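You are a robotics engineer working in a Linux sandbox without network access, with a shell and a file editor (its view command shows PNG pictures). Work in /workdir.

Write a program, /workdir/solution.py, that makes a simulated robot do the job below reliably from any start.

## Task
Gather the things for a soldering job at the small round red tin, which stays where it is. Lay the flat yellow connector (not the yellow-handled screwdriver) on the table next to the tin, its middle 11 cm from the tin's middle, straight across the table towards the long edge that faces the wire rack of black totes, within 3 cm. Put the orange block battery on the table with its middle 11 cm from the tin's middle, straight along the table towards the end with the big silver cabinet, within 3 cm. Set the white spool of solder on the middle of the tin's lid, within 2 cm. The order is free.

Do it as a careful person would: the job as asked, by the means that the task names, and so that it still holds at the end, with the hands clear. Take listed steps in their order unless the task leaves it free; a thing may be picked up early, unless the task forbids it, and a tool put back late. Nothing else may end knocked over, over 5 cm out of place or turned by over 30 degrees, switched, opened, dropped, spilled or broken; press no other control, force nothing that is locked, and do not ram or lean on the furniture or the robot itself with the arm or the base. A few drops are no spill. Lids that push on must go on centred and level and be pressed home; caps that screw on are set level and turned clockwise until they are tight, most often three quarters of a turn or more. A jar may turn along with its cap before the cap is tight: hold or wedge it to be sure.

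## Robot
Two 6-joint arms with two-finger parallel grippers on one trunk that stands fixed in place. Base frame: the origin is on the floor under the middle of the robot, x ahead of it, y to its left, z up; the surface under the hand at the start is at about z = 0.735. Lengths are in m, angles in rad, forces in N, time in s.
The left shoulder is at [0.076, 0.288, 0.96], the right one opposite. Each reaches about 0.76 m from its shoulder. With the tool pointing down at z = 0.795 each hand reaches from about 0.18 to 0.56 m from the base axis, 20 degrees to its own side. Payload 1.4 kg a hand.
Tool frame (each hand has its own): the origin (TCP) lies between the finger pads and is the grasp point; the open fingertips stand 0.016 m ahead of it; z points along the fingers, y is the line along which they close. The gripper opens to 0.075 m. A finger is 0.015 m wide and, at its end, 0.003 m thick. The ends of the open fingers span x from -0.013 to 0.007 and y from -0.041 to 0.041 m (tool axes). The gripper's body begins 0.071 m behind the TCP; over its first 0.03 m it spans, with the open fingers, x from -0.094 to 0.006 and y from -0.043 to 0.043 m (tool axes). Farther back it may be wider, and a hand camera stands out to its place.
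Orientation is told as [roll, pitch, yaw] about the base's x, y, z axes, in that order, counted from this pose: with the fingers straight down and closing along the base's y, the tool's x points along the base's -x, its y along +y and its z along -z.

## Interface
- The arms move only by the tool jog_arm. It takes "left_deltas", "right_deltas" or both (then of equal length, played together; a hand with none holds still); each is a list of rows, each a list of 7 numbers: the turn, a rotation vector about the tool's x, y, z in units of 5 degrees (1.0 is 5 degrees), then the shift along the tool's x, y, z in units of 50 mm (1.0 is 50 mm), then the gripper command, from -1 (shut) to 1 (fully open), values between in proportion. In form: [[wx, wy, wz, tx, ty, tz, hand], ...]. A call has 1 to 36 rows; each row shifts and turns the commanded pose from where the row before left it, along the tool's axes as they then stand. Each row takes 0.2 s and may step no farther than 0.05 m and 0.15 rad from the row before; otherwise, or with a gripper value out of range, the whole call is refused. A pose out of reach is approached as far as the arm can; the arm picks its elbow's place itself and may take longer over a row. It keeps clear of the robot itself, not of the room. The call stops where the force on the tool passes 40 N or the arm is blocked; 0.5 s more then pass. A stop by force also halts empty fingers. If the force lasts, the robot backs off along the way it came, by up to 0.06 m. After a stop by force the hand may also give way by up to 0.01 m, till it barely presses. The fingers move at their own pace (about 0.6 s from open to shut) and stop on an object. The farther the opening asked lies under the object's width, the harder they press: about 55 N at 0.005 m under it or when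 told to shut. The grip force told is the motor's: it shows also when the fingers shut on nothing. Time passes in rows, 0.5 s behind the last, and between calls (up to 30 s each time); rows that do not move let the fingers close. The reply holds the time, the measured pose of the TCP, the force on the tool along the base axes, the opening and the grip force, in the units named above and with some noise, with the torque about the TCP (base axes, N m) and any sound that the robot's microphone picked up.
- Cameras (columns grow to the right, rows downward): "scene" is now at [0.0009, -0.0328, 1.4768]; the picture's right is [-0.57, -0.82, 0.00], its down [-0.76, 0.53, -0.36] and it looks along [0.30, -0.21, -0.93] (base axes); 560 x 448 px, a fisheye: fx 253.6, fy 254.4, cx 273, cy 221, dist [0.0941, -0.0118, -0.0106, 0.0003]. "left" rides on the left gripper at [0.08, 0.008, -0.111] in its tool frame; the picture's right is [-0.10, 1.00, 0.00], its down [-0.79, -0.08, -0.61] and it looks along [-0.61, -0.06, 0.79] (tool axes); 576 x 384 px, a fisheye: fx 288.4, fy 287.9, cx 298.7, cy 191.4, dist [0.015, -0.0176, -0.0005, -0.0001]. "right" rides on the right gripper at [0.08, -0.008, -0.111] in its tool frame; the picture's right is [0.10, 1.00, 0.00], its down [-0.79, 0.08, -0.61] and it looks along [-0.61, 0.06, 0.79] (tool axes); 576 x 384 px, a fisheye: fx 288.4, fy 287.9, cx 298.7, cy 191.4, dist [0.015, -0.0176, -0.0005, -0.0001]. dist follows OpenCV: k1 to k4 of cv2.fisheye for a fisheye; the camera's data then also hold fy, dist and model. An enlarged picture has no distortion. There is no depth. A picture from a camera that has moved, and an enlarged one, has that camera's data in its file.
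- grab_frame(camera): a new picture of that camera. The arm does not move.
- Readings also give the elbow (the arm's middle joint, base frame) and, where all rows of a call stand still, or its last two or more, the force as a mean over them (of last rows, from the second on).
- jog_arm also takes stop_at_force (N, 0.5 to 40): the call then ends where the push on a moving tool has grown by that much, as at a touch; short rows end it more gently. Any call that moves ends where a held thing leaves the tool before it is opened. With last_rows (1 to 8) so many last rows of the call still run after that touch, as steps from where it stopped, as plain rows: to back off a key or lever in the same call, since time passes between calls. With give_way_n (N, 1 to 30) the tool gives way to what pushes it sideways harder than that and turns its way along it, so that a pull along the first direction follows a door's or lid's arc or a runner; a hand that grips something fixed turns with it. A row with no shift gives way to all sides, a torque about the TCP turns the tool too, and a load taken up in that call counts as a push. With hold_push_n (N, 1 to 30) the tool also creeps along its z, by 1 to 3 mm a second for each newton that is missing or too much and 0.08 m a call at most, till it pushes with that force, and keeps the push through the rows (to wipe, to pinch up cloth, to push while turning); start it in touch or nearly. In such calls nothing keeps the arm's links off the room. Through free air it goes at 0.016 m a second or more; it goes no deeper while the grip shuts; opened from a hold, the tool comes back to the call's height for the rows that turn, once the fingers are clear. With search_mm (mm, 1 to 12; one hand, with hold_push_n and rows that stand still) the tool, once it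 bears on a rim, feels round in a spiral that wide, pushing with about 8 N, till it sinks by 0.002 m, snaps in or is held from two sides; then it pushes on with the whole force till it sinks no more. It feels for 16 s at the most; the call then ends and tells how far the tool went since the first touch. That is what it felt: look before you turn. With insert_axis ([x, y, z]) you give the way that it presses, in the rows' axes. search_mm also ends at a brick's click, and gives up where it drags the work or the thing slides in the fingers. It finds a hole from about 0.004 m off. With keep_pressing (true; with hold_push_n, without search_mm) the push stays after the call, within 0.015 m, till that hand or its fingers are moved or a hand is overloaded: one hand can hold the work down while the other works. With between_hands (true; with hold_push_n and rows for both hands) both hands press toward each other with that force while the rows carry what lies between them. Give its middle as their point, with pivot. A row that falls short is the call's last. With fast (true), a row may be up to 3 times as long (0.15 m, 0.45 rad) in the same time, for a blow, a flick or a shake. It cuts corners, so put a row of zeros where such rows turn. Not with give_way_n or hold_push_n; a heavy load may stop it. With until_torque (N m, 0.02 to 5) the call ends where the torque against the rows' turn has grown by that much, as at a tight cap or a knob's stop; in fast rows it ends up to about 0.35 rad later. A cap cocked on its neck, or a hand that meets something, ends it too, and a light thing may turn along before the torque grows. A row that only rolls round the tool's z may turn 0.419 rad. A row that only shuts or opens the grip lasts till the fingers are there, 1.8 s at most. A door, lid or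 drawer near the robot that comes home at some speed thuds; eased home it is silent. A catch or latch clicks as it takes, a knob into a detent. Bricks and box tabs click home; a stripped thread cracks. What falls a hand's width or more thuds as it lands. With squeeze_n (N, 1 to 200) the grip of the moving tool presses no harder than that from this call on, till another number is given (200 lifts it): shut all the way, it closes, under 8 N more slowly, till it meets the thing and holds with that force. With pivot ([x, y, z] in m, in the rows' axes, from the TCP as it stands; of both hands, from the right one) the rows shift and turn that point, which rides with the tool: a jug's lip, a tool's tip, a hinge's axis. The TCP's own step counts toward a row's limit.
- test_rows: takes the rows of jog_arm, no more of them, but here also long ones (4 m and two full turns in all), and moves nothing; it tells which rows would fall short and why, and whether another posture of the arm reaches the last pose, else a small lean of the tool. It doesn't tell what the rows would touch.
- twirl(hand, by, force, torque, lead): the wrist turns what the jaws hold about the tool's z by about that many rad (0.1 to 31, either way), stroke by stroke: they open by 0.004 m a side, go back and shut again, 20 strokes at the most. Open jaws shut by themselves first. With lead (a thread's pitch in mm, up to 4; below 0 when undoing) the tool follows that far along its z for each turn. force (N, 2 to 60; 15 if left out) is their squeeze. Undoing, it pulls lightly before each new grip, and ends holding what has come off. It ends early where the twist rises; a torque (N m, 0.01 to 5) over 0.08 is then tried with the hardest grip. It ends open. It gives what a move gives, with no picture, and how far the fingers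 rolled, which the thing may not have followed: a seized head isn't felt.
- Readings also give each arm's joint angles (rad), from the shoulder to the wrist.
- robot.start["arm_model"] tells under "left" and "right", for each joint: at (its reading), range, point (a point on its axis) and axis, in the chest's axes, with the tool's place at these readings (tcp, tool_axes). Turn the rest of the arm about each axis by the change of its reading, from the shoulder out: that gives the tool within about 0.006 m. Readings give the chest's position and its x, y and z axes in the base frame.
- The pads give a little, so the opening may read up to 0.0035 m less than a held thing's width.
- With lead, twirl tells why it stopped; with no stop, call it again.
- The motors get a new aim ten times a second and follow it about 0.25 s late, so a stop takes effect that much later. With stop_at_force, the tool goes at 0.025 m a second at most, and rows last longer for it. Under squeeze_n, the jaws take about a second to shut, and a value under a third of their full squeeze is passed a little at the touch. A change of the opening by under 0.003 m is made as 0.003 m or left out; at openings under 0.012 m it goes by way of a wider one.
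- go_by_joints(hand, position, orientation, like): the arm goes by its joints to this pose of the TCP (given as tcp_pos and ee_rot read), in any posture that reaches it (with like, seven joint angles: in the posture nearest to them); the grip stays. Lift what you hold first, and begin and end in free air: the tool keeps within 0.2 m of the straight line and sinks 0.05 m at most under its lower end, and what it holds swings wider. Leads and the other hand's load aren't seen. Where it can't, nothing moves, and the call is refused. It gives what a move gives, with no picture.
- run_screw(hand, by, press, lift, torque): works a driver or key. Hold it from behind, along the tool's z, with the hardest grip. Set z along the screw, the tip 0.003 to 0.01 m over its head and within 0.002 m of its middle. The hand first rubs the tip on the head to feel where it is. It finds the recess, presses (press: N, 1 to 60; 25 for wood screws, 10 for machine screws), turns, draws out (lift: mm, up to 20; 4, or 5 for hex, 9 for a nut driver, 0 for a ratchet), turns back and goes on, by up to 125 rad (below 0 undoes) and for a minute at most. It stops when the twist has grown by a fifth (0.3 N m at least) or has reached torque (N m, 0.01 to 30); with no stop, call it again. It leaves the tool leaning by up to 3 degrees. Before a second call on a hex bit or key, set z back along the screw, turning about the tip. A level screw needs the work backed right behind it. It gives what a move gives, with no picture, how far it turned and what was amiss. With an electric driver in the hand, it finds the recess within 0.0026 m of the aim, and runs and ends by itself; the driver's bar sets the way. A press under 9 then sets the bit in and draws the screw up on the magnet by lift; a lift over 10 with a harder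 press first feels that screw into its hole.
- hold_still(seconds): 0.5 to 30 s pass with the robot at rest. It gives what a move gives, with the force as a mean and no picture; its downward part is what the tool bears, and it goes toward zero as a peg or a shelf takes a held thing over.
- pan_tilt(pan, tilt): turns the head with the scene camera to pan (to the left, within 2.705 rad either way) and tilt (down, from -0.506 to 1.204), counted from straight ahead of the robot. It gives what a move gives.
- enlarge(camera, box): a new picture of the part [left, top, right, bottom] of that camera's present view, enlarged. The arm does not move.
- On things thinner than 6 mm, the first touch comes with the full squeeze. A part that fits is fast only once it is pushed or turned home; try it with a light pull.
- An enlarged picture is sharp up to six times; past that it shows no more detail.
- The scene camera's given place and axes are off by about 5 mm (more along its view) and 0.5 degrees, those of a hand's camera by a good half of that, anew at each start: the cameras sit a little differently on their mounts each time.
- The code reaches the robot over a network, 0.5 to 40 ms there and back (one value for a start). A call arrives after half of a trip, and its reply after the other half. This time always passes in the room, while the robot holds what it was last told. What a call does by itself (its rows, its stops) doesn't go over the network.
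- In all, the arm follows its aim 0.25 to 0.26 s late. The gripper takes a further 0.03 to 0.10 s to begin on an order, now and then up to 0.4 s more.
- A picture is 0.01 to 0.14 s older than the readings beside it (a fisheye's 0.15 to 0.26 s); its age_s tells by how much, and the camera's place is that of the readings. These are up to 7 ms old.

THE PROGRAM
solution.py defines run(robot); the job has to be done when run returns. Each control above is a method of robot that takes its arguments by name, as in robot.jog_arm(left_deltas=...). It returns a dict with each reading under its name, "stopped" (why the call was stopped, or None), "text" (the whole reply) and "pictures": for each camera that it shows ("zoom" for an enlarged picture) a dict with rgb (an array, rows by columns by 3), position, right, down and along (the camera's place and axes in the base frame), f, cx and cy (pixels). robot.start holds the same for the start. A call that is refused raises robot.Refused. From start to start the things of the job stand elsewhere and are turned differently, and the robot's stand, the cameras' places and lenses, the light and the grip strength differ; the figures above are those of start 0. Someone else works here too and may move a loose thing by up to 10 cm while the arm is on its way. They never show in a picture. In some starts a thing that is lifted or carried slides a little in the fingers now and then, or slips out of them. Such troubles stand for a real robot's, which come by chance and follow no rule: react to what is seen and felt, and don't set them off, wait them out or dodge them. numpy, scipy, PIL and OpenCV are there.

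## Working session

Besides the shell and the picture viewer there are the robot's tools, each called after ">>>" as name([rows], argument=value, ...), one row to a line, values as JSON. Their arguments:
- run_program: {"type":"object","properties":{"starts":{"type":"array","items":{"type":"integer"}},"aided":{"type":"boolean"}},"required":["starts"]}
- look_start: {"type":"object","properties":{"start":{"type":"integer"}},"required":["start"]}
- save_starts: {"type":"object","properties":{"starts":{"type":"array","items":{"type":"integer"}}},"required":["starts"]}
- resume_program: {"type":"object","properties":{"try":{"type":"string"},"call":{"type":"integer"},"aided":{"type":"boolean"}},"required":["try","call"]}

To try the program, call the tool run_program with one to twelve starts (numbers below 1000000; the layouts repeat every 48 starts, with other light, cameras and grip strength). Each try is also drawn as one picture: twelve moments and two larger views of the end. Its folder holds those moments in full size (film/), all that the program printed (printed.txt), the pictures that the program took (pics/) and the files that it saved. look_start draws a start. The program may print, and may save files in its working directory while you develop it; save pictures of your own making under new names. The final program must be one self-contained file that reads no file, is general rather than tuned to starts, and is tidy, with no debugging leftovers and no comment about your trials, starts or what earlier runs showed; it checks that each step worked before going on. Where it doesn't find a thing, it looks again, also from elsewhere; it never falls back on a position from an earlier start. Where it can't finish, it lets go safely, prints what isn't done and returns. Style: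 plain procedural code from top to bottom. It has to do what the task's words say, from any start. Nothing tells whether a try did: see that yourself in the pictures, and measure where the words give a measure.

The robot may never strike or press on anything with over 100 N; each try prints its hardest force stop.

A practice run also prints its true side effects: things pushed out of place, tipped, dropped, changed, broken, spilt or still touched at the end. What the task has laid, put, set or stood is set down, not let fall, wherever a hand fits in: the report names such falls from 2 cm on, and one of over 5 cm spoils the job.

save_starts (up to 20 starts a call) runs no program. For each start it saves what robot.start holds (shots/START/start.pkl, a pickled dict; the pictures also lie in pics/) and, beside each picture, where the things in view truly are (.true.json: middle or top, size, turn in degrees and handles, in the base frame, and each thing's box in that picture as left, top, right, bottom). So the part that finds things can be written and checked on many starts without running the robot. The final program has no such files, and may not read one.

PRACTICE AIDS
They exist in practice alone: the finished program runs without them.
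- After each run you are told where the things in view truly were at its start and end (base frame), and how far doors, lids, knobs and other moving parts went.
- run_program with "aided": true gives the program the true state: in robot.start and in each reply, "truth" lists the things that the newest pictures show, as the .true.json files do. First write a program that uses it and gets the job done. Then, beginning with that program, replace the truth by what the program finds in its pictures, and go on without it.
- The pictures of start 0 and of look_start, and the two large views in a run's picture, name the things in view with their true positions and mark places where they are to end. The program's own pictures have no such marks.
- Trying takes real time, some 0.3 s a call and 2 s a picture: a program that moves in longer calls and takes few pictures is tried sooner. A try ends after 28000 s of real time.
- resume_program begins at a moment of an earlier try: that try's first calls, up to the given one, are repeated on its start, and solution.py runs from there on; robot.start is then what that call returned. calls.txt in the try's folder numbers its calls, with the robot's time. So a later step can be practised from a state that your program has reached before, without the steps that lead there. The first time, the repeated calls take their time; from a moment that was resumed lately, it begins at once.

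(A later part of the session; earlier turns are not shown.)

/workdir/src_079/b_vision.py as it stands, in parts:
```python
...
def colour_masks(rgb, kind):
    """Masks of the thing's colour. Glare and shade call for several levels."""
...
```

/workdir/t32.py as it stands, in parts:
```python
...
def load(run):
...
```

>>> run_program(starts=[660,708])

```text
start 660: the program ran to its end; ended at 909 s after 607 calls; force stops 0; side effects: none; picture: runs/081_start660/film.png
truly, at the start (base frame, m): thermocouple connector middle [0.312, -0.072, 0.746], turned 76.0 degrees; work table top [0.46, 0.1, 0.735], turned 90.0 degrees; block battery middle [0.593, -0.176, 0.759], turned 103.0 degrees; solder spool middle [0.727, 0.005, 0.75], turned -162.0 degrees; flux tin lid middle [0.64, 0.0, 0.788], turned 90.0 degrees; usb plug middle [0.392, -0.211, 0.738], turned 100.0 degrees; power adapter middle [0.445, -0.152, 0.749], turned -120.0 degrees; stepper motor middle [0.42, -0.045, 0.764], turned 100.0 degrees; data plug middle [0.524, -0.335, 0.739], turned 90.0 degrees; screwdriver middle [0.411, 0.302, 0.747], turned 20.0 degrees; flux tin middle [0.64, 0.0, 0.763], turned 90.0 degrees; motor connector middle [0.525, 0.214, 0.745], turned 90.0 degrees; usb cable middle [0.59, -0.425, 0.737]; rubber grommet middle [0.671, -0.375, 0.738], turned 90.0 degrees; laptop middle [0.487, -0.558, 0.744], turned 87.0 degrees
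truly, at the end (base frame, m): thermocouple connector middle [0.529, 0.003, 0.746], turned 61.0 degrees; work table top [0.46, 0.1, 0.735], turned 90.0 degrees; block battery middle [0.648, 0.11, 0.759], turned 88.0 degrees; solder spool middle [0.723, 0.027, 0.75], turned -162.0 degrees; flux tin lid middle [0.64, 0.0, 0.788], turned 90.0 degrees
truly, parts that move: carton lid turns from 0 (shut) to 150 (open) degrees: -0 at the start, -0 to -0 on the way, -0 at the end; laptop lid turns from 0 (shut) to 135 (open) degrees: 107 at the start, 107 to 107 on the way, 107 at the end
Setback: there is no room for the hand at the spool.
Setback: there is no room for the hand at the spool.
Setback: there is no room for the hand at the spool.
Setback: there is no room for the hand at the spool.
Setback: there is no room for the hand at the spool.
Setback: there is no room for the hand at the spool.
Setback: there is no room for the hand at the spool.
Setback: there is no room for the hand at the spool.
Setback: there is no room for the hand at the spool.
Setback: there is no room for the hand at the spool.
Setback: there is no room for the hand at the spool.
Setback: there is no room for the hand at the spool.
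Not done: spool.

start 708: the program ran to its end; ended at 424 s after 267 calls; force stops 0; side effects: none; picture: runs/081_start708/film.png
truly, at the start (base frame, m): thermocouple connector middle [0.312, -0.072, 0.746], turned 76.0 degrees; work table top [0.46, 0.1, 0.735], turned 90.0 degrees; block battery middle [0.593, -0.176, 0.759], turned 103.0 degrees; solder spool middle [0.727, 0.005, 0.75], turned -162.0 degrees; flux tin lid middle [0.64, 0.0, 0.788], turned 90.0 degrees; screwdriver middle [0.411, 0.303, 0.747], turned 20.0 degrees; stepper motor middle [0.42, -0.045, 0.764], turned 100.0 degrees; motor connector middle [0.525, 0.214, 0.745], turned 90.0 degrees; power adapter middle [0.445, -0.152, 0.749], turned -120.0 degrees; usb plug middle [0.392, -0.21, 0.738], turned 100.0 degrees; carton lid middle [0.426, 0.452, 0.77], turned to -0.0 degrees (shut 0.0, open 150.0); small carton middle [0.412, 0.452, 0.753], turned 90.0 degrees; flux tin middle [0.64, 0.0, 0.763], turned 90.0 degrees
truly, at the end (base frame, m): thermocouple connector middle [0.528, -0.003, 0.746], turned 100.0 degrees; work table top [0.46, 0.1, 0.735], turned 90.0 degrees; block battery middle [0.642, 0.114, 0.759], turned 110.0 degrees; solder spool middle [0.643, 0.0, 0.81], turned -167.0 degrees; flux tin lid middle [0.639, 0.002, 0.788], turned 89.0 degrees
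truly, parts that move: carton lid turns from 0 (shut) to 150 (open) degrees: -0 at the start, -0 to -0 on the way, -0 at the end; laptop lid turns from 0 (shut) to 135 (open) degrees: 107 at the start, 107 to 107 on the way, 107 at the end
The connector, the battery and the spool are in place.
```

>>> run_program(starts=[400,401,402,403,404,405,406,407,408,409,410,411])

```text
start 400: the program ran to its end; ended at 401 s after 267 calls; force stops 0; side effects: none; picture: runs/082_start400/film.png
truly, at the start (base frame, m): thermocouple connector middle [0.545, 0.54, 0.746], turned -59.0 degrees; work table top [0.559, 0.276, 0.735], turned -45.0 degrees; block battery middle [0.235, 0.269, 0.759], turned 73.0 degrees; solder spool middle [0.421, -0.037, 0.75], turned 24.0 degrees; flux tin lid middle [0.361, 0.219, 0.788], turned -45.0 degrees; laptop lid middle [-0.042, 0.618, 0.871], turned to 107.0 degrees (shut 0.0, open 135.0); data plug middle [0.206, 0.538, 0.739], turned -45.0 degrees; usb cable middle [0.096, 0.555, 0.737]; flux tin middle [0.361, 0.219, 0.763], turned -45.0 degrees; laptop middle [0.074, 0.722, 0.744], turned -48.0 degrees; blower rotor middle [-0.153, 0.472, 1.144], turned to 0.0 degrees (shut 0.0, open 360.0); usb plug middle [0.387, 0.543, 0.738], turned -35.0 degrees; power adapter middle [0.391, 0.465, 0.749], turned 105.0 degrees; motor connector middle [0.593, 0.149, 0.745], turned -45.0 degrees; blower stand middle [-0.214, 0.478, 0.948], turned -45.0 degrees; usb plug middle [-0.126, 0.714, 0.738], turned 125.0 degrees
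truly, at the end (base frame, m): thermocouple connector middle [0.434, 0.296, 0.746], turned -57.0 degrees; work table top [0.559, 0.276, 0.735], turned -45.0 degrees; block battery middle [0.435, 0.141, 0.759], turned 90.0 degrees; solder spool middle [0.363, 0.219, 0.81], turned 11.0 degrees; flux tin lid middle [0.361, 0.219, 0.788], turned -45.0 degrees
truly, parts that move: laptop lid turns from 0 (shut) to 135 (open) degrees: 107 at the start, 107 to 107 on the way, 107 at the end; blower rotor turns from 0 (shut) to 360 (open) degrees: 0 at the start, 0 to 0 on the way, 0 at the end; laptop power button slides from 0 (shut) to 2 (open) mm: -0 at the start, -0 to -0 on the way, -0 at the end; carton lid turns from 0 (shut) to 150 (open) degrees: -0 at the start, -0 to -0 on the way, -0 at the end
Setback: stopped in row 9 (left hand): the held thing left the tool; the commanded pose is now the measured one.
The connector, the battery and the spool are in place.

start 401: the simulator could not run this start; take another

start 402: the program ran to its end; ended at 347 s after 227 calls; force stops 0; side effects: none; picture: runs/082_start402/film.png
truly, at the start (base frame, m): thermocouple connector middle [0.752, 0.095, 0.746], turned -104.0 degrees; work table top [0.59, -0.1, 0.735], turned -90.0 degrees; block battery middle [0.47, 0.123, 0.759], turned -94.0 degrees; solder spool middle [0.192, -0.049, 0.75], turned -87.0 degrees; flux tin lid middle [0.41, 0.0, 0.788], turned -90.0 degrees; laptop lid middle [0.408, 0.567, 0.871], turned to 107.0 degrees (shut 0.0, open 135.0); blower stand middle [0.187, 0.589, 0.948], turned -90.0 degrees; blower lead middle [0.097, 0.667, 1.007]; splice connector middle [0.325, 0.42, 0.74], turned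 -70.0 degrees; inline regulator middle [0.097, 0.667, 0.863], turned -90.0 degrees; rubber grommet middle [0.379, 0.375, 0.738], turned -90.0 degrees; flux tin middle [0.41, 0.0, 0.763], turned -90.0 degrees; usb cable middle [0.461, 0.425, 0.737]; motor connector middle [0.525, -0.214, 0.745], turned -90.0 degrees; regulator lead middle [0.097, 0.667, 0.75]; usb plug middle [0.416, 0.694, 0.738], turned 80.0 degrees
truly, at the end (base frame, m): thermocouple connector middle [0.531, -0.002, 0.746], turned -152.0 degrees; work table top [0.59, -0.1, 0.735], turned -90.0 degrees; block battery middle [0.41, -0.11, 0.759], turned -101.0 degrees; solder spool middle [0.411, -0.006, 0.81], turned -127.0 degrees; flux tin lid middle [0.41, 0.0, 0.788], turned -90.0 degrees
truly, parts that move: laptop lid turns from 0 (shut) to 135 (open) degrees: 107 at the start, 107 to 107 on the way, 107 at the end; carton lid turns from 0 (shut) to 150 (open) degrees: -0 at the start, -0 to -0 on the way, -0 at the end
The connector, the battery and the spool are in place.

start 403: the program ran to its end; ended at 387 s after 259 calls; force stops 0; side effects: none; picture: runs/082_start403/film.png
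truly, at the start (base frame, m): thermocouple connector middle [0.563, 0.552, 0.746], turned -59.0 degrees; work table top [0.594, 0.311, 0.735], turned -45.0 degrees; block battery middle [0.356, 0.402, 0.759], turned -23.0 degrees; solder spool middle [0.272, 0.181, 0.75], turned 124.0 degrees; flux tin lid middle [0.396, 0.255, 0.788], turned -45.0 degrees; laptop lid middle [-0.006, 0.654, 0.871], turned to 107.0 degrees (shut 0.0, open 135.0); usb cable middle [0.131, 0.591, 0.737]; data plug middle [0.241, 0.573, 0.739], turned -45.0 degrees; flux tin middle [0.396, 0.255, 0.763], turned -45.0 degrees; laptop middle [0.109, 0.758, 0.744], turned -48.0 degrees; blower rotor middle [-0.118, 0.507, 1.144], turned to 0.0 degrees (shut 0.0, open 360.0); power adapter middle [0.427, 0.5, 0.749], turned 105.0 degrees; usb plug middle [0.422, 0.579, 0.738], turned -35.0 degrees; blower stand middle [-0.178, 0.513, 0.948], turned -45.0 degrees; usb plug middle [-0.091, 0.749, 0.738], turned 125.0 degrees; laptop power button middle [-0.066, 0.802, 0.754], slid to -0.0 (shut 0.0, open 0.002)
truly, at the end (base frame, m): thermocouple connector middle [0.477, 0.331, 0.746], turned -62.0 degrees; work table top [0.594, 0.311, 0.735], turned -45.0 degrees; block battery middle [0.474, 0.18, 0.759], turned -19.0 degrees; solder spool middle [0.395, 0.252, 0.81], turned 166.0 degrees; flux tin lid middle [0.395, 0.254, 0.788], turned -45.0 degrees
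truly, parts that move: laptop lid turns from 0 (shut) to 135 (open) degrees: 107 at the start, 107 to 107 on the way, 107 at the end; blower rotor turns from 0 (shut) to 360 (open) degrees: 0 at the start, 0 to 0 on the way, 0 at the end; laptop power button slides from 0 (shut) to 2 (open) mm: -0 at the start, -0 to -0 on the way, -0 at the end; carton lid turns from 0 (shut) to 150 (open) degrees: -0 at the start, -0 to -0 on the way, -0 at the end
Setback: the spool is not where it was.
The connector, the battery and the spool are in place.

start 404: the program ran to its end; ended at 361 s after 239 calls; force stops 0; side effects: none; picture: runs/082_start404/film.png
truly, at the start (base frame, m): thermocouple connector middle [0.718, 0.033, 0.746], turned -104.0 degrees; work table top [0.59, -0.2, 0.735], turned -90.0 degrees; block battery middle [0.379, 0.089, 0.759], turned -32.0 degrees; solder spool middle [0.189, -0.229, 0.75], turned 46.0 degrees; flux tin lid middle [0.41, -0.1, 0.788], turned -90.0 degrees; flux tin middle [0.41, -0.1, 0.763], turned -90.0 degrees; rubber grommet middle [0.379, 0.275, 0.738], turned -90.0 degrees; splice connector middle [0.325, 0.32, 0.74], turned -70.0 degrees; data plug middle [0.526, 0.235, 0.739], turned -90.0 degrees; power adapter middle [0.606, 0.052, 0.749], turned 60.0 degrees; usb cable middle [0.461, 0.325, 0.737]; motor connector middle [0.525, -0.314, 0.745], turned -90.0 degrees; stepper motor middle [0.63, -0.055, 0.764], turned -80.0 degrees; usb plug middle [0.658, 0.11, 0.738], turned -80.0 degrees; laptop lid middle [0.408, 0.467, 0.871], turned to 107.0 degrees (shut 0.0, open 135.0)
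truly, at the end (base frame, m): thermocouple connector middle [0.532, -0.114, 0.746], turned -159.0 degrees; work table top [0.59, -0.2, 0.735], turned -90.0 degrees; block battery middle [0.413, -0.212, 0.759], turned -41.0 degrees; solder spool middle [0.163, -0.319, 0.75], turned 52.0 degrees; flux tin lid middle [0.41, -0.1, 0.788], turned -90.0 degrees; blower rotor middle [0.225, 0.442, 1.144], turned to 0.0 degrees (shut 0.0, open 360.0)
truly, parts that move: laptop lid turns from 0 (shut) to 135 (open) degrees: 107 at the start, 107 to 107 on the way, 107 at the end; blower rotor turns from 0 (shut) to 360 (open) degrees: 0 at the start, 0 to 0 on the way, 0 at the end; carton lid turns from 0 (shut) to 150 (open) degrees: -0 at the start, -0 to -0 on the way, -0 at the end
Setback: the spool is not where it was.
Stopped: there is no safe way to move the spool.
Not done: spool.

start 405: the program ran to its end; ended at 348 s after 227 calls; force stops 0; side effects: none; picture: runs/082_start405/film.png
truly, at the start (base frame, m): thermocouple connector middle [0.763, 0.088, 0.746], turned -104.0 degrees; work table top [0.59, -0.15, 0.735], turned -90.0 degrees; block battery middle [0.468, 0.024, 0.759], turned -160.0 degrees; solder spool middle [0.355, -0.245, 0.75], turned -107.0 degrees; flux tin lid middle [0.41, -0.05, 0.788], turned -90.0 degrees; blower rotor middle [0.225, 0.492, 1.144], turned to 0.0 degrees (shut 0.0, open 360.0); laptop lid middle [0.408, 0.517, 0.871], turned to 107.0 degrees (shut 0.0, open 135.0); blower stand middle [0.187, 0.539, 0.948], turned -90.0 degrees; splice connector middle [0.325, 0.37, 0.74], turned -70.0 degrees; blower lead middle [0.097, 0.617, 1.007]; motor connector middle [0.525, -0.264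, 0.745], turned -90.0 degrees; flux tin middle [0.41, -0.05, 0.763], turned -90.0 degrees; rubber grommet middle [0.379, 0.325, 0.738], turned -90.0 degrees; inline regulator middle [0.097, 0.617, 0.863], turned -90.0 degrees; usb cable middle [0.461, 0.375, 0.737]; usb plug middle [0.416, 0.644, 0.738], turned 80.0 degrees
truly, at the end (base frame, m): thermocouple connector middle [0.517, -0.055, 0.746], turned -166.0 degrees; work table top [0.59, -0.15, 0.735], turned -90.0 degrees; block battery middle [0.407, -0.16, 0.759], turned -163.0 degrees; solder spool middle [0.408, -0.051, 0.81], turned -103.0 degrees; flux tin lid middle [0.41, -0.05, 0.788], turned -90.0 degrees
truly, parts that move: blower rotor turns from 0 (shut) to 360 (open) degrees: 0 at the start, 0 to 0 on the way, 0 at the end; laptop lid turns from 0 (shut) to 135 (open) degrees: 107 at the start, 107 to 107 on the way, 107 at the end; carton lid turns from 0 (shut) to 150 (open) degrees: -0 at the start, -0 to -0 on the way, -0 at the end
The connector, the battery and the spool are in place.

start 406: the program ran to its end; ended at 352 s after 233 calls; force stops 0; side effects: none; picture: runs/082_start406/film.png
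truly, at the start (base frame, m): thermocouple connector middle [0.722, 0.052, 0.746], turned -104.0 degrees; work table top [0.59, -0.2, 0.735], turned -90.0 degrees; block battery middle [0.465, 0.05, 0.759], turned 121.0 degrees; solder spool middle [0.245, -0.331, 0.75], turned 57.0 degrees; flux tin lid middle [0.41, -0.1, 0.788], turned -90.0 degrees; flux tin middle [0.41, -0.1, 0.763], turned -90.0 degrees; motor connector middle [0.525, -0.314, 0.745], turned -90.0 degrees; rubber grommet middle [0.379, 0.275, 0.738], turned -90.0 degrees; splice connector middle [0.325, 0.32, 0.74], turned -70.0 degrees; screwdriver middle [0.639, -0.403, 0.747], turned -160.0 degrees; stepper motor middle [0.63, -0.055, 0.764], turned -80.0 degrees; data plug middle [0.526, 0.235, 0.739], turned -90.0 degrees; blower rotor middle [0.225, 0.442, 1.144], turned to 0.0 degrees (shut 0.0, open 360.0); usb cable middle [0.461, 0.325, 0.737]; power adapter middle [0.606, 0.052, 0.749], turned 60.0 degrees; carton lid middle [0.624, -0.552, 0.77], turned to -0.0 degrees (shut 0.0, open 150.0)
truly, at the end (base frame, m): thermocouple connector middle [0.532, -0.106, 0.746], turned -153.0 degrees; work table top [0.59, -0.2, 0.735], turned -90.0 degrees; block battery middle [0.413, -0.208, 0.759], turned 120.0 degrees; solder spool middle [0.409, -0.101, 0.81], turned 65.0 degrees; flux tin lid middle [0.41, -0.1, 0.788], turned -90.0 degrees; blower rotor middle [0.225, 0.442, 1.144], turned to 0.0 degrees (shut 0.0, open 360.0)
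truly, parts that move: blower rotor turns from 0 (shut) to 360 (open) degrees: 0 at the start, 0 to 0 on the way, 0 at the end; carton lid turns from 0 (shut) to 150 (open) degrees: -0 at the start, -0 to -0 on the way, -0 at the end; laptop lid turns from 0 (shut) to 135 (open) degrees: 107 at the start, 107 to 107 on the way, 107 at the end
The connector, the battery and the spool are in place.

start 407: the program ran to its end; ended at 395 s after 262 calls; force stops 0; side effects: none; picture: runs/082_start407/film.png
truly, at the start (base frame, m): thermocouple connector middle [0.583, 0.559, 0.746], turned -59.0 degrees; work table top [0.594, 0.311, 0.735], turned -45.0 degrees; block battery middle [0.299, 0.438, 0.759], turned 16.0 degrees; solder spool middle [0.392, 0.038, 0.75], turned -125.0 degrees; flux tin lid middle [0.396, 0.255, 0.788], turned -45.0 degrees; laptop lid middle [-0.006, 0.654, 0.871], turned to 107.0 degrees (shut 0.0, open 135.0); usb cable middle [0.131, 0.591, 0.737]; data plug middle [0.241, 0.573, 0.739], turned -45.0 degrees; laptop middle [0.109, 0.758, 0.744], turned -48.0 degrees; flux tin middle [0.396, 0.255, 0.763], turned -45.0 degrees; usb plug middle [0.422, 0.579, 0.738], turned -35.0 degrees; power adapter middle [0.427, 0.5, 0.749], turned 105.0 degrees; blower rotor middle [-0.118, 0.507, 1.144], turned to 0.0 degrees (shut 0.0, open 360.0); blower stand middle [-0.178, 0.513, 0.948], turned -45.0 degrees; motor connector middle [0.629, 0.185, 0.745], turned -45.0 degrees; stepper motor middle [0.52, 0.442, 0.764], turned -35.0 degrees
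truly, at the end (base frame, m): thermocouple connector middle [0.48, 0.328, 0.746], turned -73.0 degrees; work table top [0.594, 0.311, 0.735], turned -45.0 degrees; block battery middle [0.475, 0.177, 0.759], turned 10.0 degrees; solder spool middle [0.394, 0.26, 0.81], turned -132.0 degrees; flux tin lid middle [0.396, 0.255, 0.788], turned -45.0 degrees
truly, parts that move: laptop lid turns from 0 (shut) to 135 (open) degrees: 107 at the start, 107 to 107 on the way, 107 at the end; blower rotor turns from 0 (shut) to 360 (open) degrees: 0 at the start, 0 to 0 on the way, 0 at the end; carton lid turns from 0 (shut) to 150 (open) degrees: -0 at the start, -0 to -0 on the way, -0 at the end
Setback: the spool is not where it was.
The connector, the battery and the spool are in place.

start 408: the program ran to its end; ended at 317 s after 215 calls; force stops 0; side effects: none; picture: runs/082_start408/film.png
truly, at the start (base frame, m): thermocouple connector middle [0.407, 0.367, 0.746], turned -59.0 degrees; work table top [0.559, 0.276, 0.735], turned -45.0 degrees; block battery middle [0.252, 0.285, 0.759], turned 64.0 degrees; solder spool middle [0.233, 0.04, 0.75], turned 56.0 degrees; flux tin lid middle [0.361, 0.219, 0.788], turned -45.0 degrees; flux tin middle [0.361, 0.219, 0.763], turned -45.0 degrees; power adapter middle [0.391, 0.465, 0.749], turned 105.0 degrees; stepper motor middle [0.484, 0.407, 0.764], turned -35.0 degrees; data plug middle [0.206, 0.538, 0.739], turned -45.0 degrees; usb plug middle [0.387, 0.543, 0.738], turned -35.0 degrees; usb cable middle [0.096, 0.555, 0.737]; motor connector middle [0.593, 0.149, 0.745], turned -45.0 degrees; laptop lid middle [-0.042, 0.618, 0.871], turned to 107.0 degrees (shut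 0.0, open 135.0)
truly, at the end (base frame, m): thermocouple connector middle [0.444, 0.299, 0.746], turned -61.0 degrees; work table top [0.559, 0.276, 0.735], turned -45.0 degrees; block battery middle [0.442, 0.14, 0.759], turned 60.0 degrees; solder spool middle [0.358, 0.219, 0.81], turned 57.0 degrees; flux tin lid middle [0.361, 0.219, 0.788], turned -45.0 degrees
truly, parts that move: laptop lid turns from 0 (shut) to 135 (open) degrees: 107 at the start, 107 to 107 on the way, 107 at the end; carton lid turns from 0 (shut) to 150 (open) degrees: -0 at the start, -0 to -0 on the way, -0 at the end
The connector, the battery and the spool are in place.

start 409: the program ran to its end; ended at 341 s after 223 calls; force stops 0; side effects: none; picture: runs/082_start409/film.png
truly, at the start (base frame, m): thermocouple connector middle [0.517, 0.539, 0.746], turned -59.0 degrees; work table top [0.523, 0.311, 0.735], turned -45.0 degrees; block battery middle [0.235, 0.282, 0.759], turned 143.0 degrees; solder spool middle [0.448, 0.094, 0.75], turned -158.0 degrees; flux tin lid middle [0.325, 0.255, 0.788], turned -45.0 degrees; data plug middle [0.17, 0.574, 0.739], turned -45.0 degrees; usb cable middle [0.06, 0.591, 0.737]; laptop lid middle [-0.077, 0.654, 0.871], turned to 107.0 degrees (shut 0.0, open 135.0); rubber grommet middle [0.038, 0.498, 0.738], turned -45.0 degrees; flux tin middle [0.325, 0.255, 0.763], turned -45.0 degrees; power adapter middle [0.356, 0.501, 0.749], turned 105.0 degrees; usb plug middle [0.351, 0.579, 0.738], turned -35.0 degrees; laptop middle [0.038, 0.758, 0.744], turned -48.0 degrees; blower rotor middle [-0.189, 0.507, 1.144], turned to 0.0 degrees (shut 0.0, open 360.0); motor connector middle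 [0.558, 0.185, 0.745], turned -45.0 degrees; stepper motor middle [0.449, 0.442, 0.764], turned -35.0 degrees
truly, at the end (base frame, m): thermocouple connector middle [0.411, 0.339, 0.746], turned -60.0 degrees; work table top [0.523, 0.311, 0.735], turned -45.0 degrees; block battery middle [0.404, 0.177, 0.759], turned 141.0 degrees; solder spool middle [0.328, 0.255, 0.81], turned -156.0 degrees; flux tin lid middle [0.325, 0.255, 0.788], turned -45.0 degrees
truly, parts that move: laptop lid turns from 0 (shut) to 135 (open) degrees: 107 at the start, 107 to 107 on the way, 107 at the end; blower rotor turns from 0 (shut) to 360 (open) degrees: 0 at the start, 0 to 0 on the way, 0 at the end; carton lid turns from 0 (shut) to 150 (open) degrees: -0 at the start, -0 to -0 on the way, -0 at the end
The connector, the battery and the spool are in place.

start 410: the program ran to its end; ended at 348 s after 228 calls; force stops 0; side effects: none; picture: runs/082_start410/film.png
truly, at the start (base frame, m): thermocouple connector middle [0.608, 0.556, 0.746], turned -59.0 degrees; work table top [0.594, 0.311, 0.735], turned -45.0 degrees; block battery middle [0.405, 0.421, 0.759], turned -2.0 degrees; solder spool middle [0.438, 0.0, 0.75], turned -60.0 degrees; flux tin lid middle [0.396, 0.255, 0.788], turned -45.0 degrees; laptop lid middle [-0.006, 0.654, 0.871], turned to 107.0 degrees (shut 0.0, open 135.0); usb cable middle [0.131, 0.591, 0.737]; data plug middle [0.241, 0.574, 0.739], turned -45.0 degrees; blower rotor middle [-0.118, 0.507, 1.144], turned to 0.0 degrees (shut 0.0, open 360.0); laptop middle [0.109, 0.758, 0.744], turned -48.0 degrees; flux tin middle [0.396, 0.255, 0.763], turned -45.0 degrees; power adapter middle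 [0.426, 0.501, 0.749], turned 105.0 degrees; usb plug middle [0.422, 0.579, 0.738], turned -35.0 degrees; blower stand middle [-0.178, 0.513, 0.948], turned -45.0 degrees; usb plug middle [-0.091, 0.749, 0.738], turned 125.0 degrees; laptop power button middle [-0.066, 0.802, 0.754], slid to -0.0 (shut 0.0, open 0.002)
truly, at the end (base frame, m): thermocouple connector middle [0.488, 0.335, 0.746], turned -69.0 degrees; work table top [0.594, 0.311, 0.735], turned -45.0 degrees; block battery middle [0.478, 0.178, 0.759], turned 1.0 degrees; solder spool middle [0.399, 0.254, 0.81], turned -62.0 degrees; flux tin lid middle [0.396, 0.255, 0.788], turned -45.0 degrees
truly, parts that move: laptop lid turns from 0 (shut) to 135 (open) degrees: 107 at the start, 107 to 107 on the way, 107 at the end; blower rotor turns from 0 (shut) to 360 (open) degrees: 0 at the start, 0 to 0 on the way, 0 at the end; laptop power button slides from 0 (shut) to 2 (open) mm: -0 at the start, -0 to -0 on the way, -0 at the end; carton lid turns from 0 (shut) to 150 (open) degrees: -0 at the start, -0 to -0 on the way, -0 at the end
The connector, the battery and the spool are in place.

start 411: the program ran to its end; ended at 462 s after 291 calls; force stops 0; side effects: none; picture: runs/082_start411/film.png
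truly, at the start (base frame, m): thermocouple connector middle [0.714, 0.058, 0.746], turned -104.0 degrees; work table top [0.59, -0.15, 0.735], turned -90.0 degrees; block battery middle [0.525, 0.14, 0.759], turned 135.0 degrees; solder spool middle [0.377, -0.234, 0.75], turned -136.0 degrees; flux tin lid middle [0.41, -0.05, 0.788], turned -90.0 degrees; flux tin middle [0.41, -0.05, 0.763], turned -90.0 degrees; rubber grommet middle [0.379, 0.325, 0.738], turned -90.0 degrees; splice connector middle [0.325, 0.37, 0.74], turned -70.0 degrees; data plug middle [0.526, 0.285, 0.739], turned -90.0 degrees; power adapter middle [0.606, 0.102, 0.749], turned 60.0 degrees; usb cable middle [0.461, 0.375, 0.737]; stepper motor middle [0.63, -0.005, 0.764], turned -80.0 degrees; motor connector middle [0.525, -0.264, 0.745], turned -90.0 degrees; usb plug middle [0.658, 0.16, 0.738], turned -80.0 degrees; laptop lid middle [0.408, 0.517, 0.871], turned to 107.0 degrees (shut 0.0, open 135.0)
truly, at the end (base frame, m): thermocouple connector middle [0.522, -0.056, 0.746], turned -176.0 degrees; work table top [0.59, -0.15, 0.735], turned -90.0 degrees; block battery middle [0.413, -0.156, 0.759], turned 0.0 degrees; solder spool middle [0.414, -0.046, 0.81], turned -134.0 degrees; flux tin lid middle [0.41, -0.05, 0.788], turned -90.0 degrees
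truly, parts that move: laptop lid turns from 0 (shut) to 135 (open) degrees: 107 at the start, 107 to 107 on the way, 107 at the end; blower rotor turns from 0 (shut) to 360 (open) degrees: 0 at the start, 0 to 0 on the way, 0 at the end; carton lid turns from 0 (shut) to 150 (open) degrees: -0 at the start, -0 to -0 on the way, -0 at the end
The connector, the battery and the spool are in place.
```

```bash
cd /workdir && python chk.py 082 081_start708 && cmp solution.py final_081.py && cmp solution.py runs/082_start411/solution.py && echo same; grep -c "" solution.py; grep -n "say(\|#dev\|truth\|open(\|pickle" solution.py
```

```text
same
1802
```

View /workdir/pics/a.jpg

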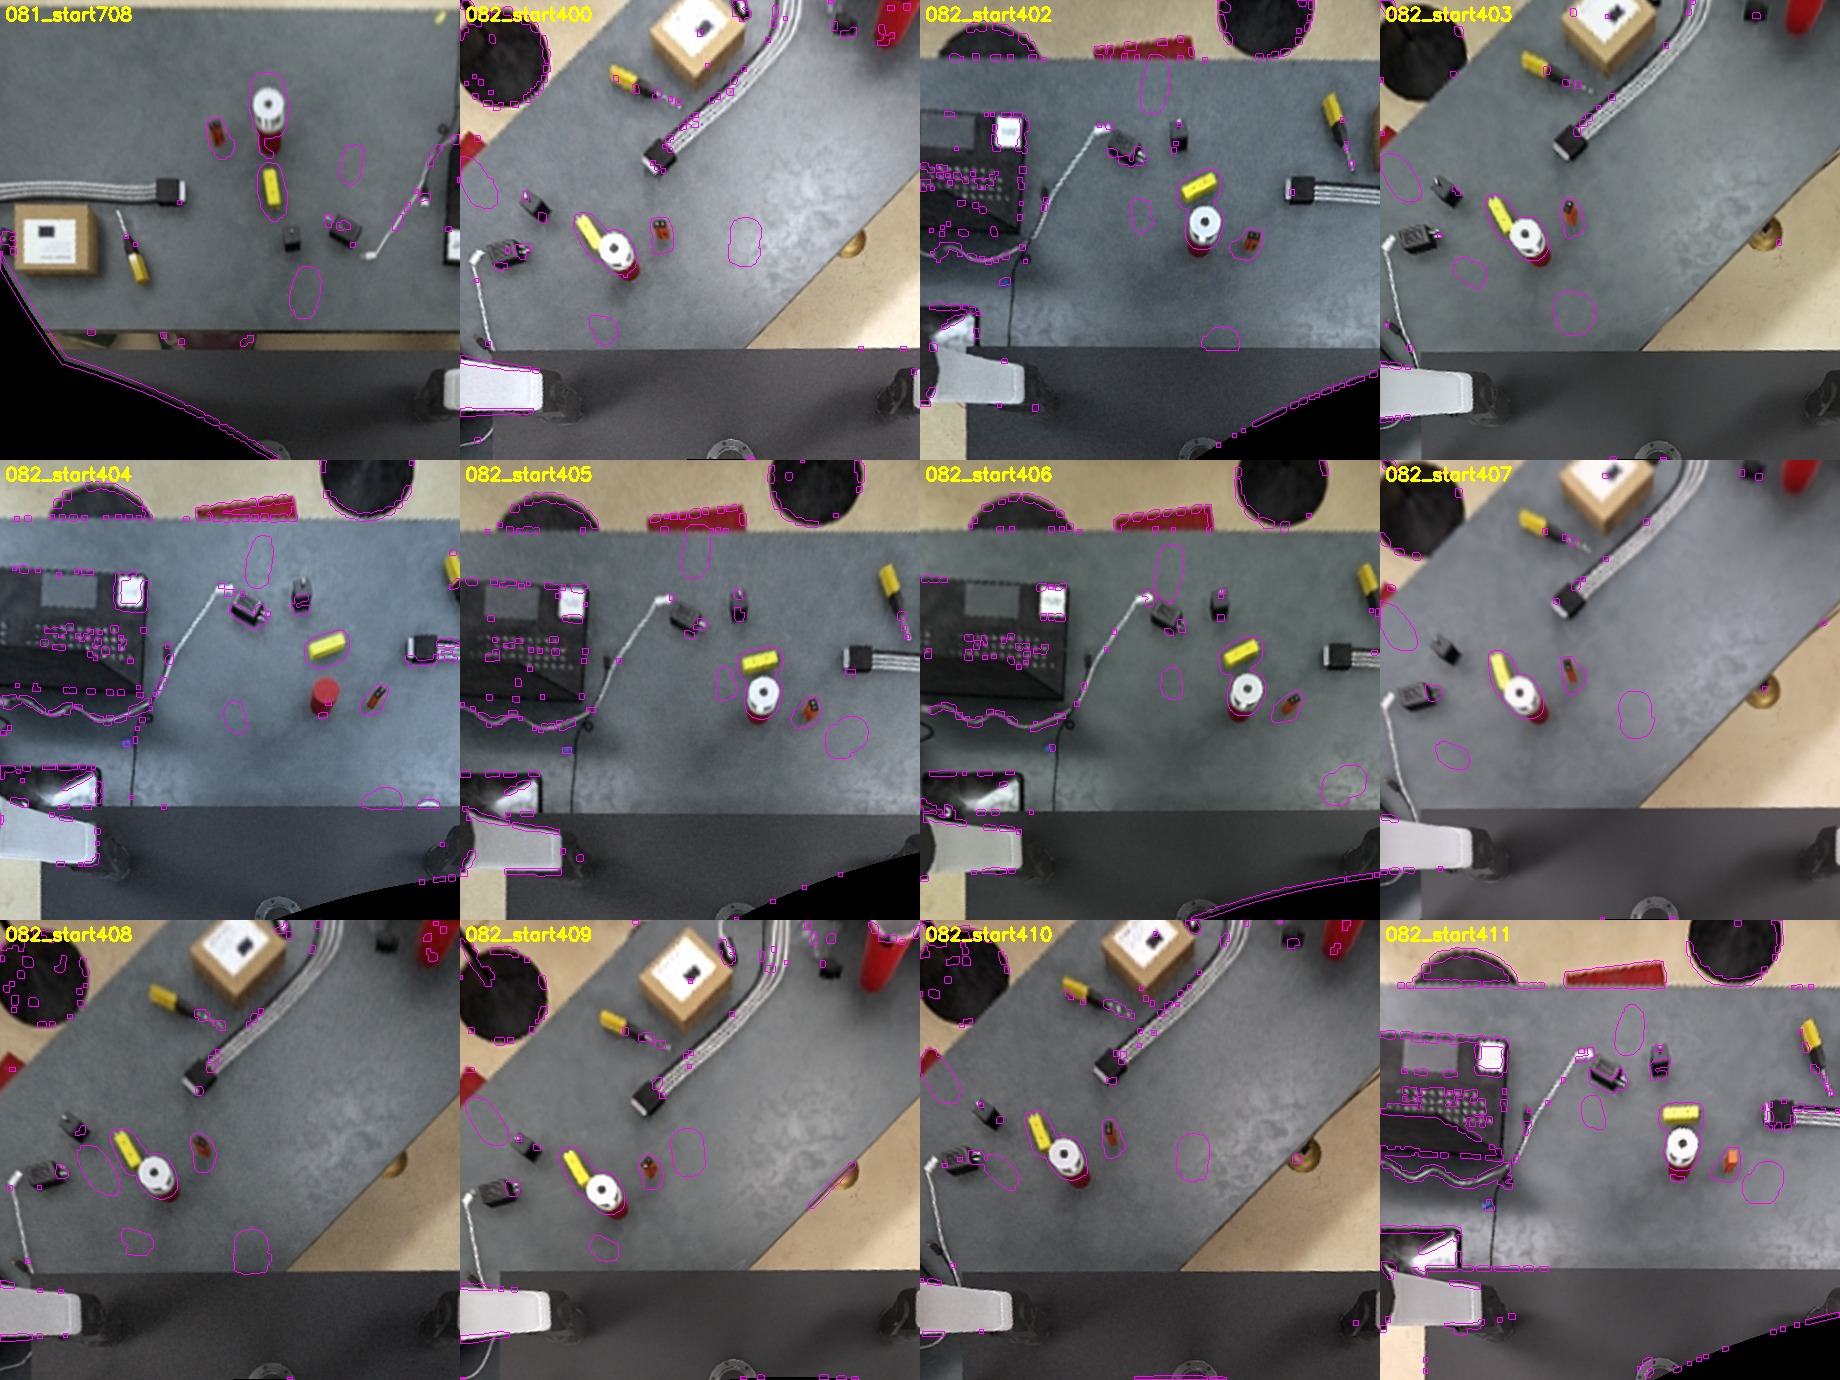

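View /workdir/runs/082_start404/film.png

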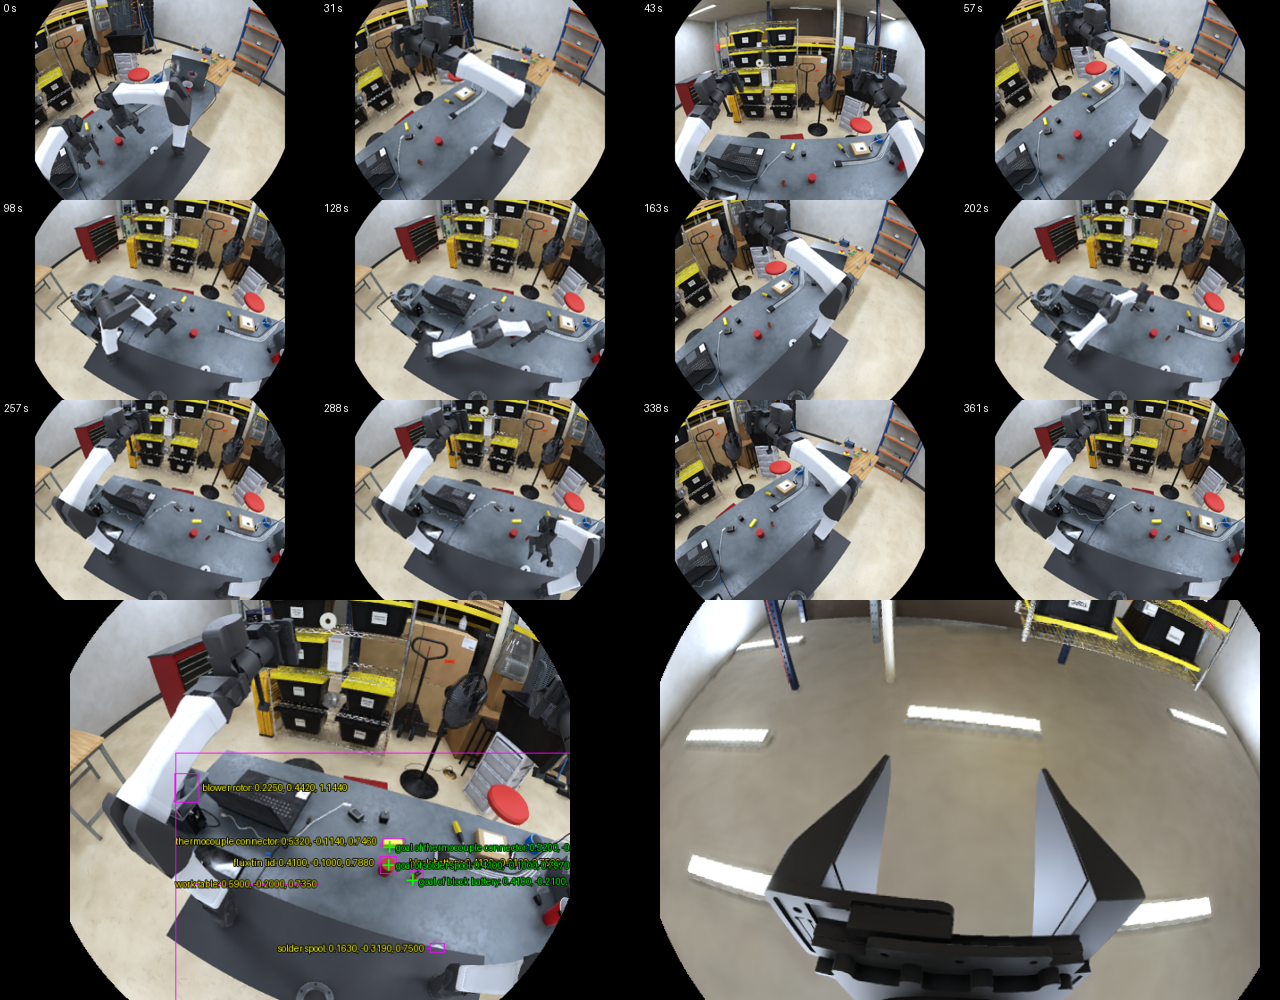

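View /workdir/runs/082_start411/film.png

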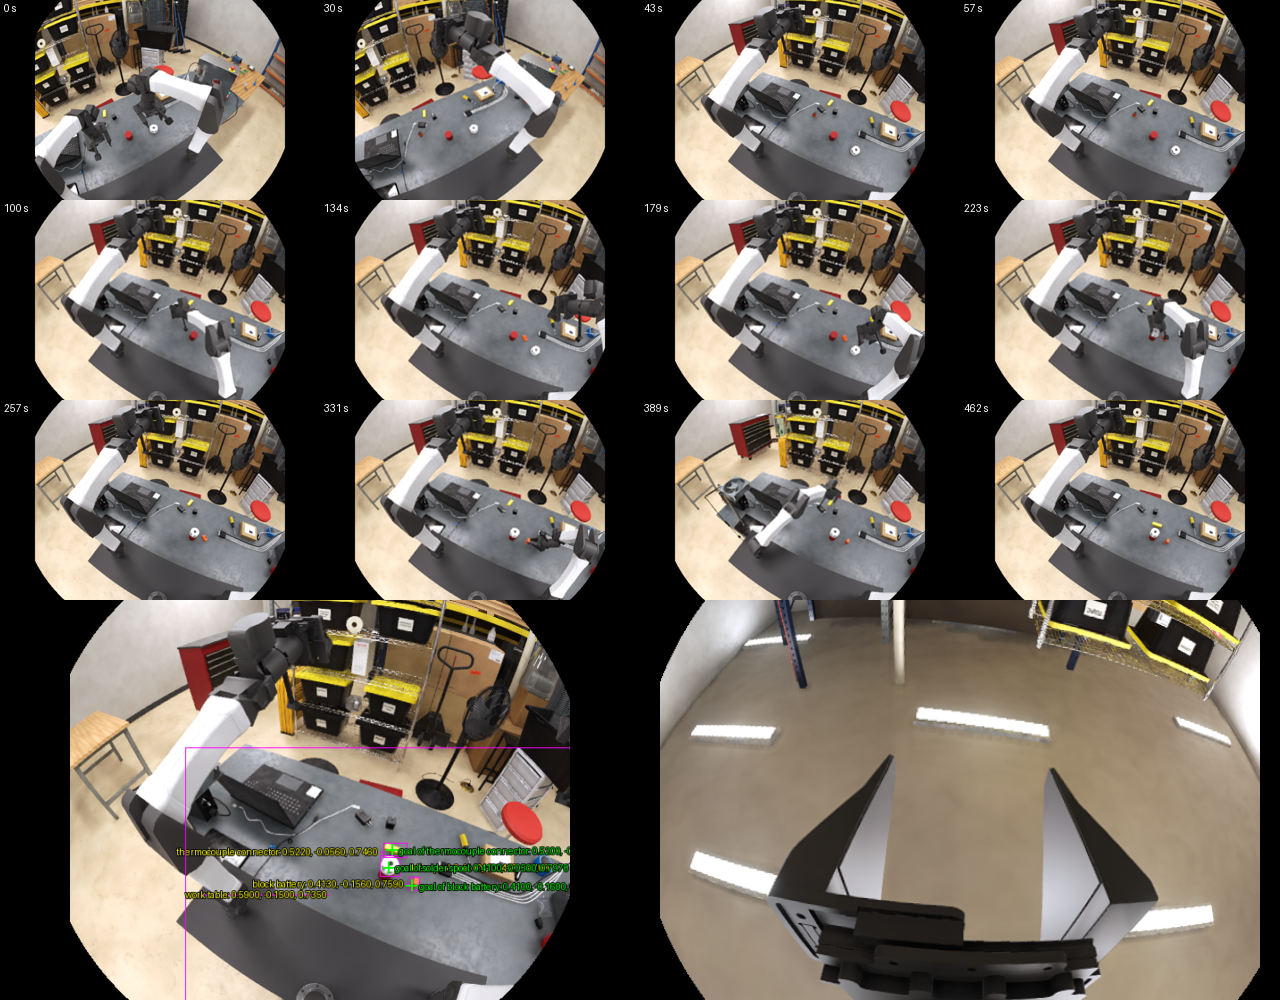

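```bash
cd /workdir && grep -n "go_by_joints" runs/082_start411/calls.txt | cut -d: -f2 | tr '\n' ';'; python - <<'EOF'
import glob,os,json,cv2,numpy as np,dev
G=dev.load(); globals().update(G)
def num(f): return int(os.path.basename(f).split('_')[0])
tiles=[]
for f in sorted(glob.glob('runs/082_start411/pics/*_zoom.png'),key=num):
    c=json.load(open(f[:-4]+'.json')); c={k:(np.array(v) if isinstance(v,list) else v) for k,v in c.items()}
    im=cv2.imread(f); c['rgb']=im[...,::-1].copy()
    m=colour_masks(c['rgb'],'battery')[0]
    h,w=m.shape
    if m[h//3:2*h//3,w//3:2*w//3].mean()<0.02: continue
    t=cv2.resize(im,(230,230)); cv2.putText(t,f"{num(f)} {'head' if c['position'][2]>1.3 else 'hand'}",(4,18),0,.6,(0,255,255),2); tiles.append(t)
tiles=tiles[:40]
o=np.zeros((230*((len(tiles)+7)//8),230*8,3),np.uint8)
for k,im in enumerate(tiles): o[k//8*230:k//8*230+230,k%8*230:k%8*230+230]=im
cv2.imwrite('pics/b411.jpg',o,[1,90]); print(len(tiles))
EOF
```

```text
5 17.3 s go_by_joints;10 33.2 s go_by_joints;84 141.6 s go_by_joints;155 248.3 s go_by_joints;218 354.7 s go_by_joints;286 457.4 s go_by_joints;16
```

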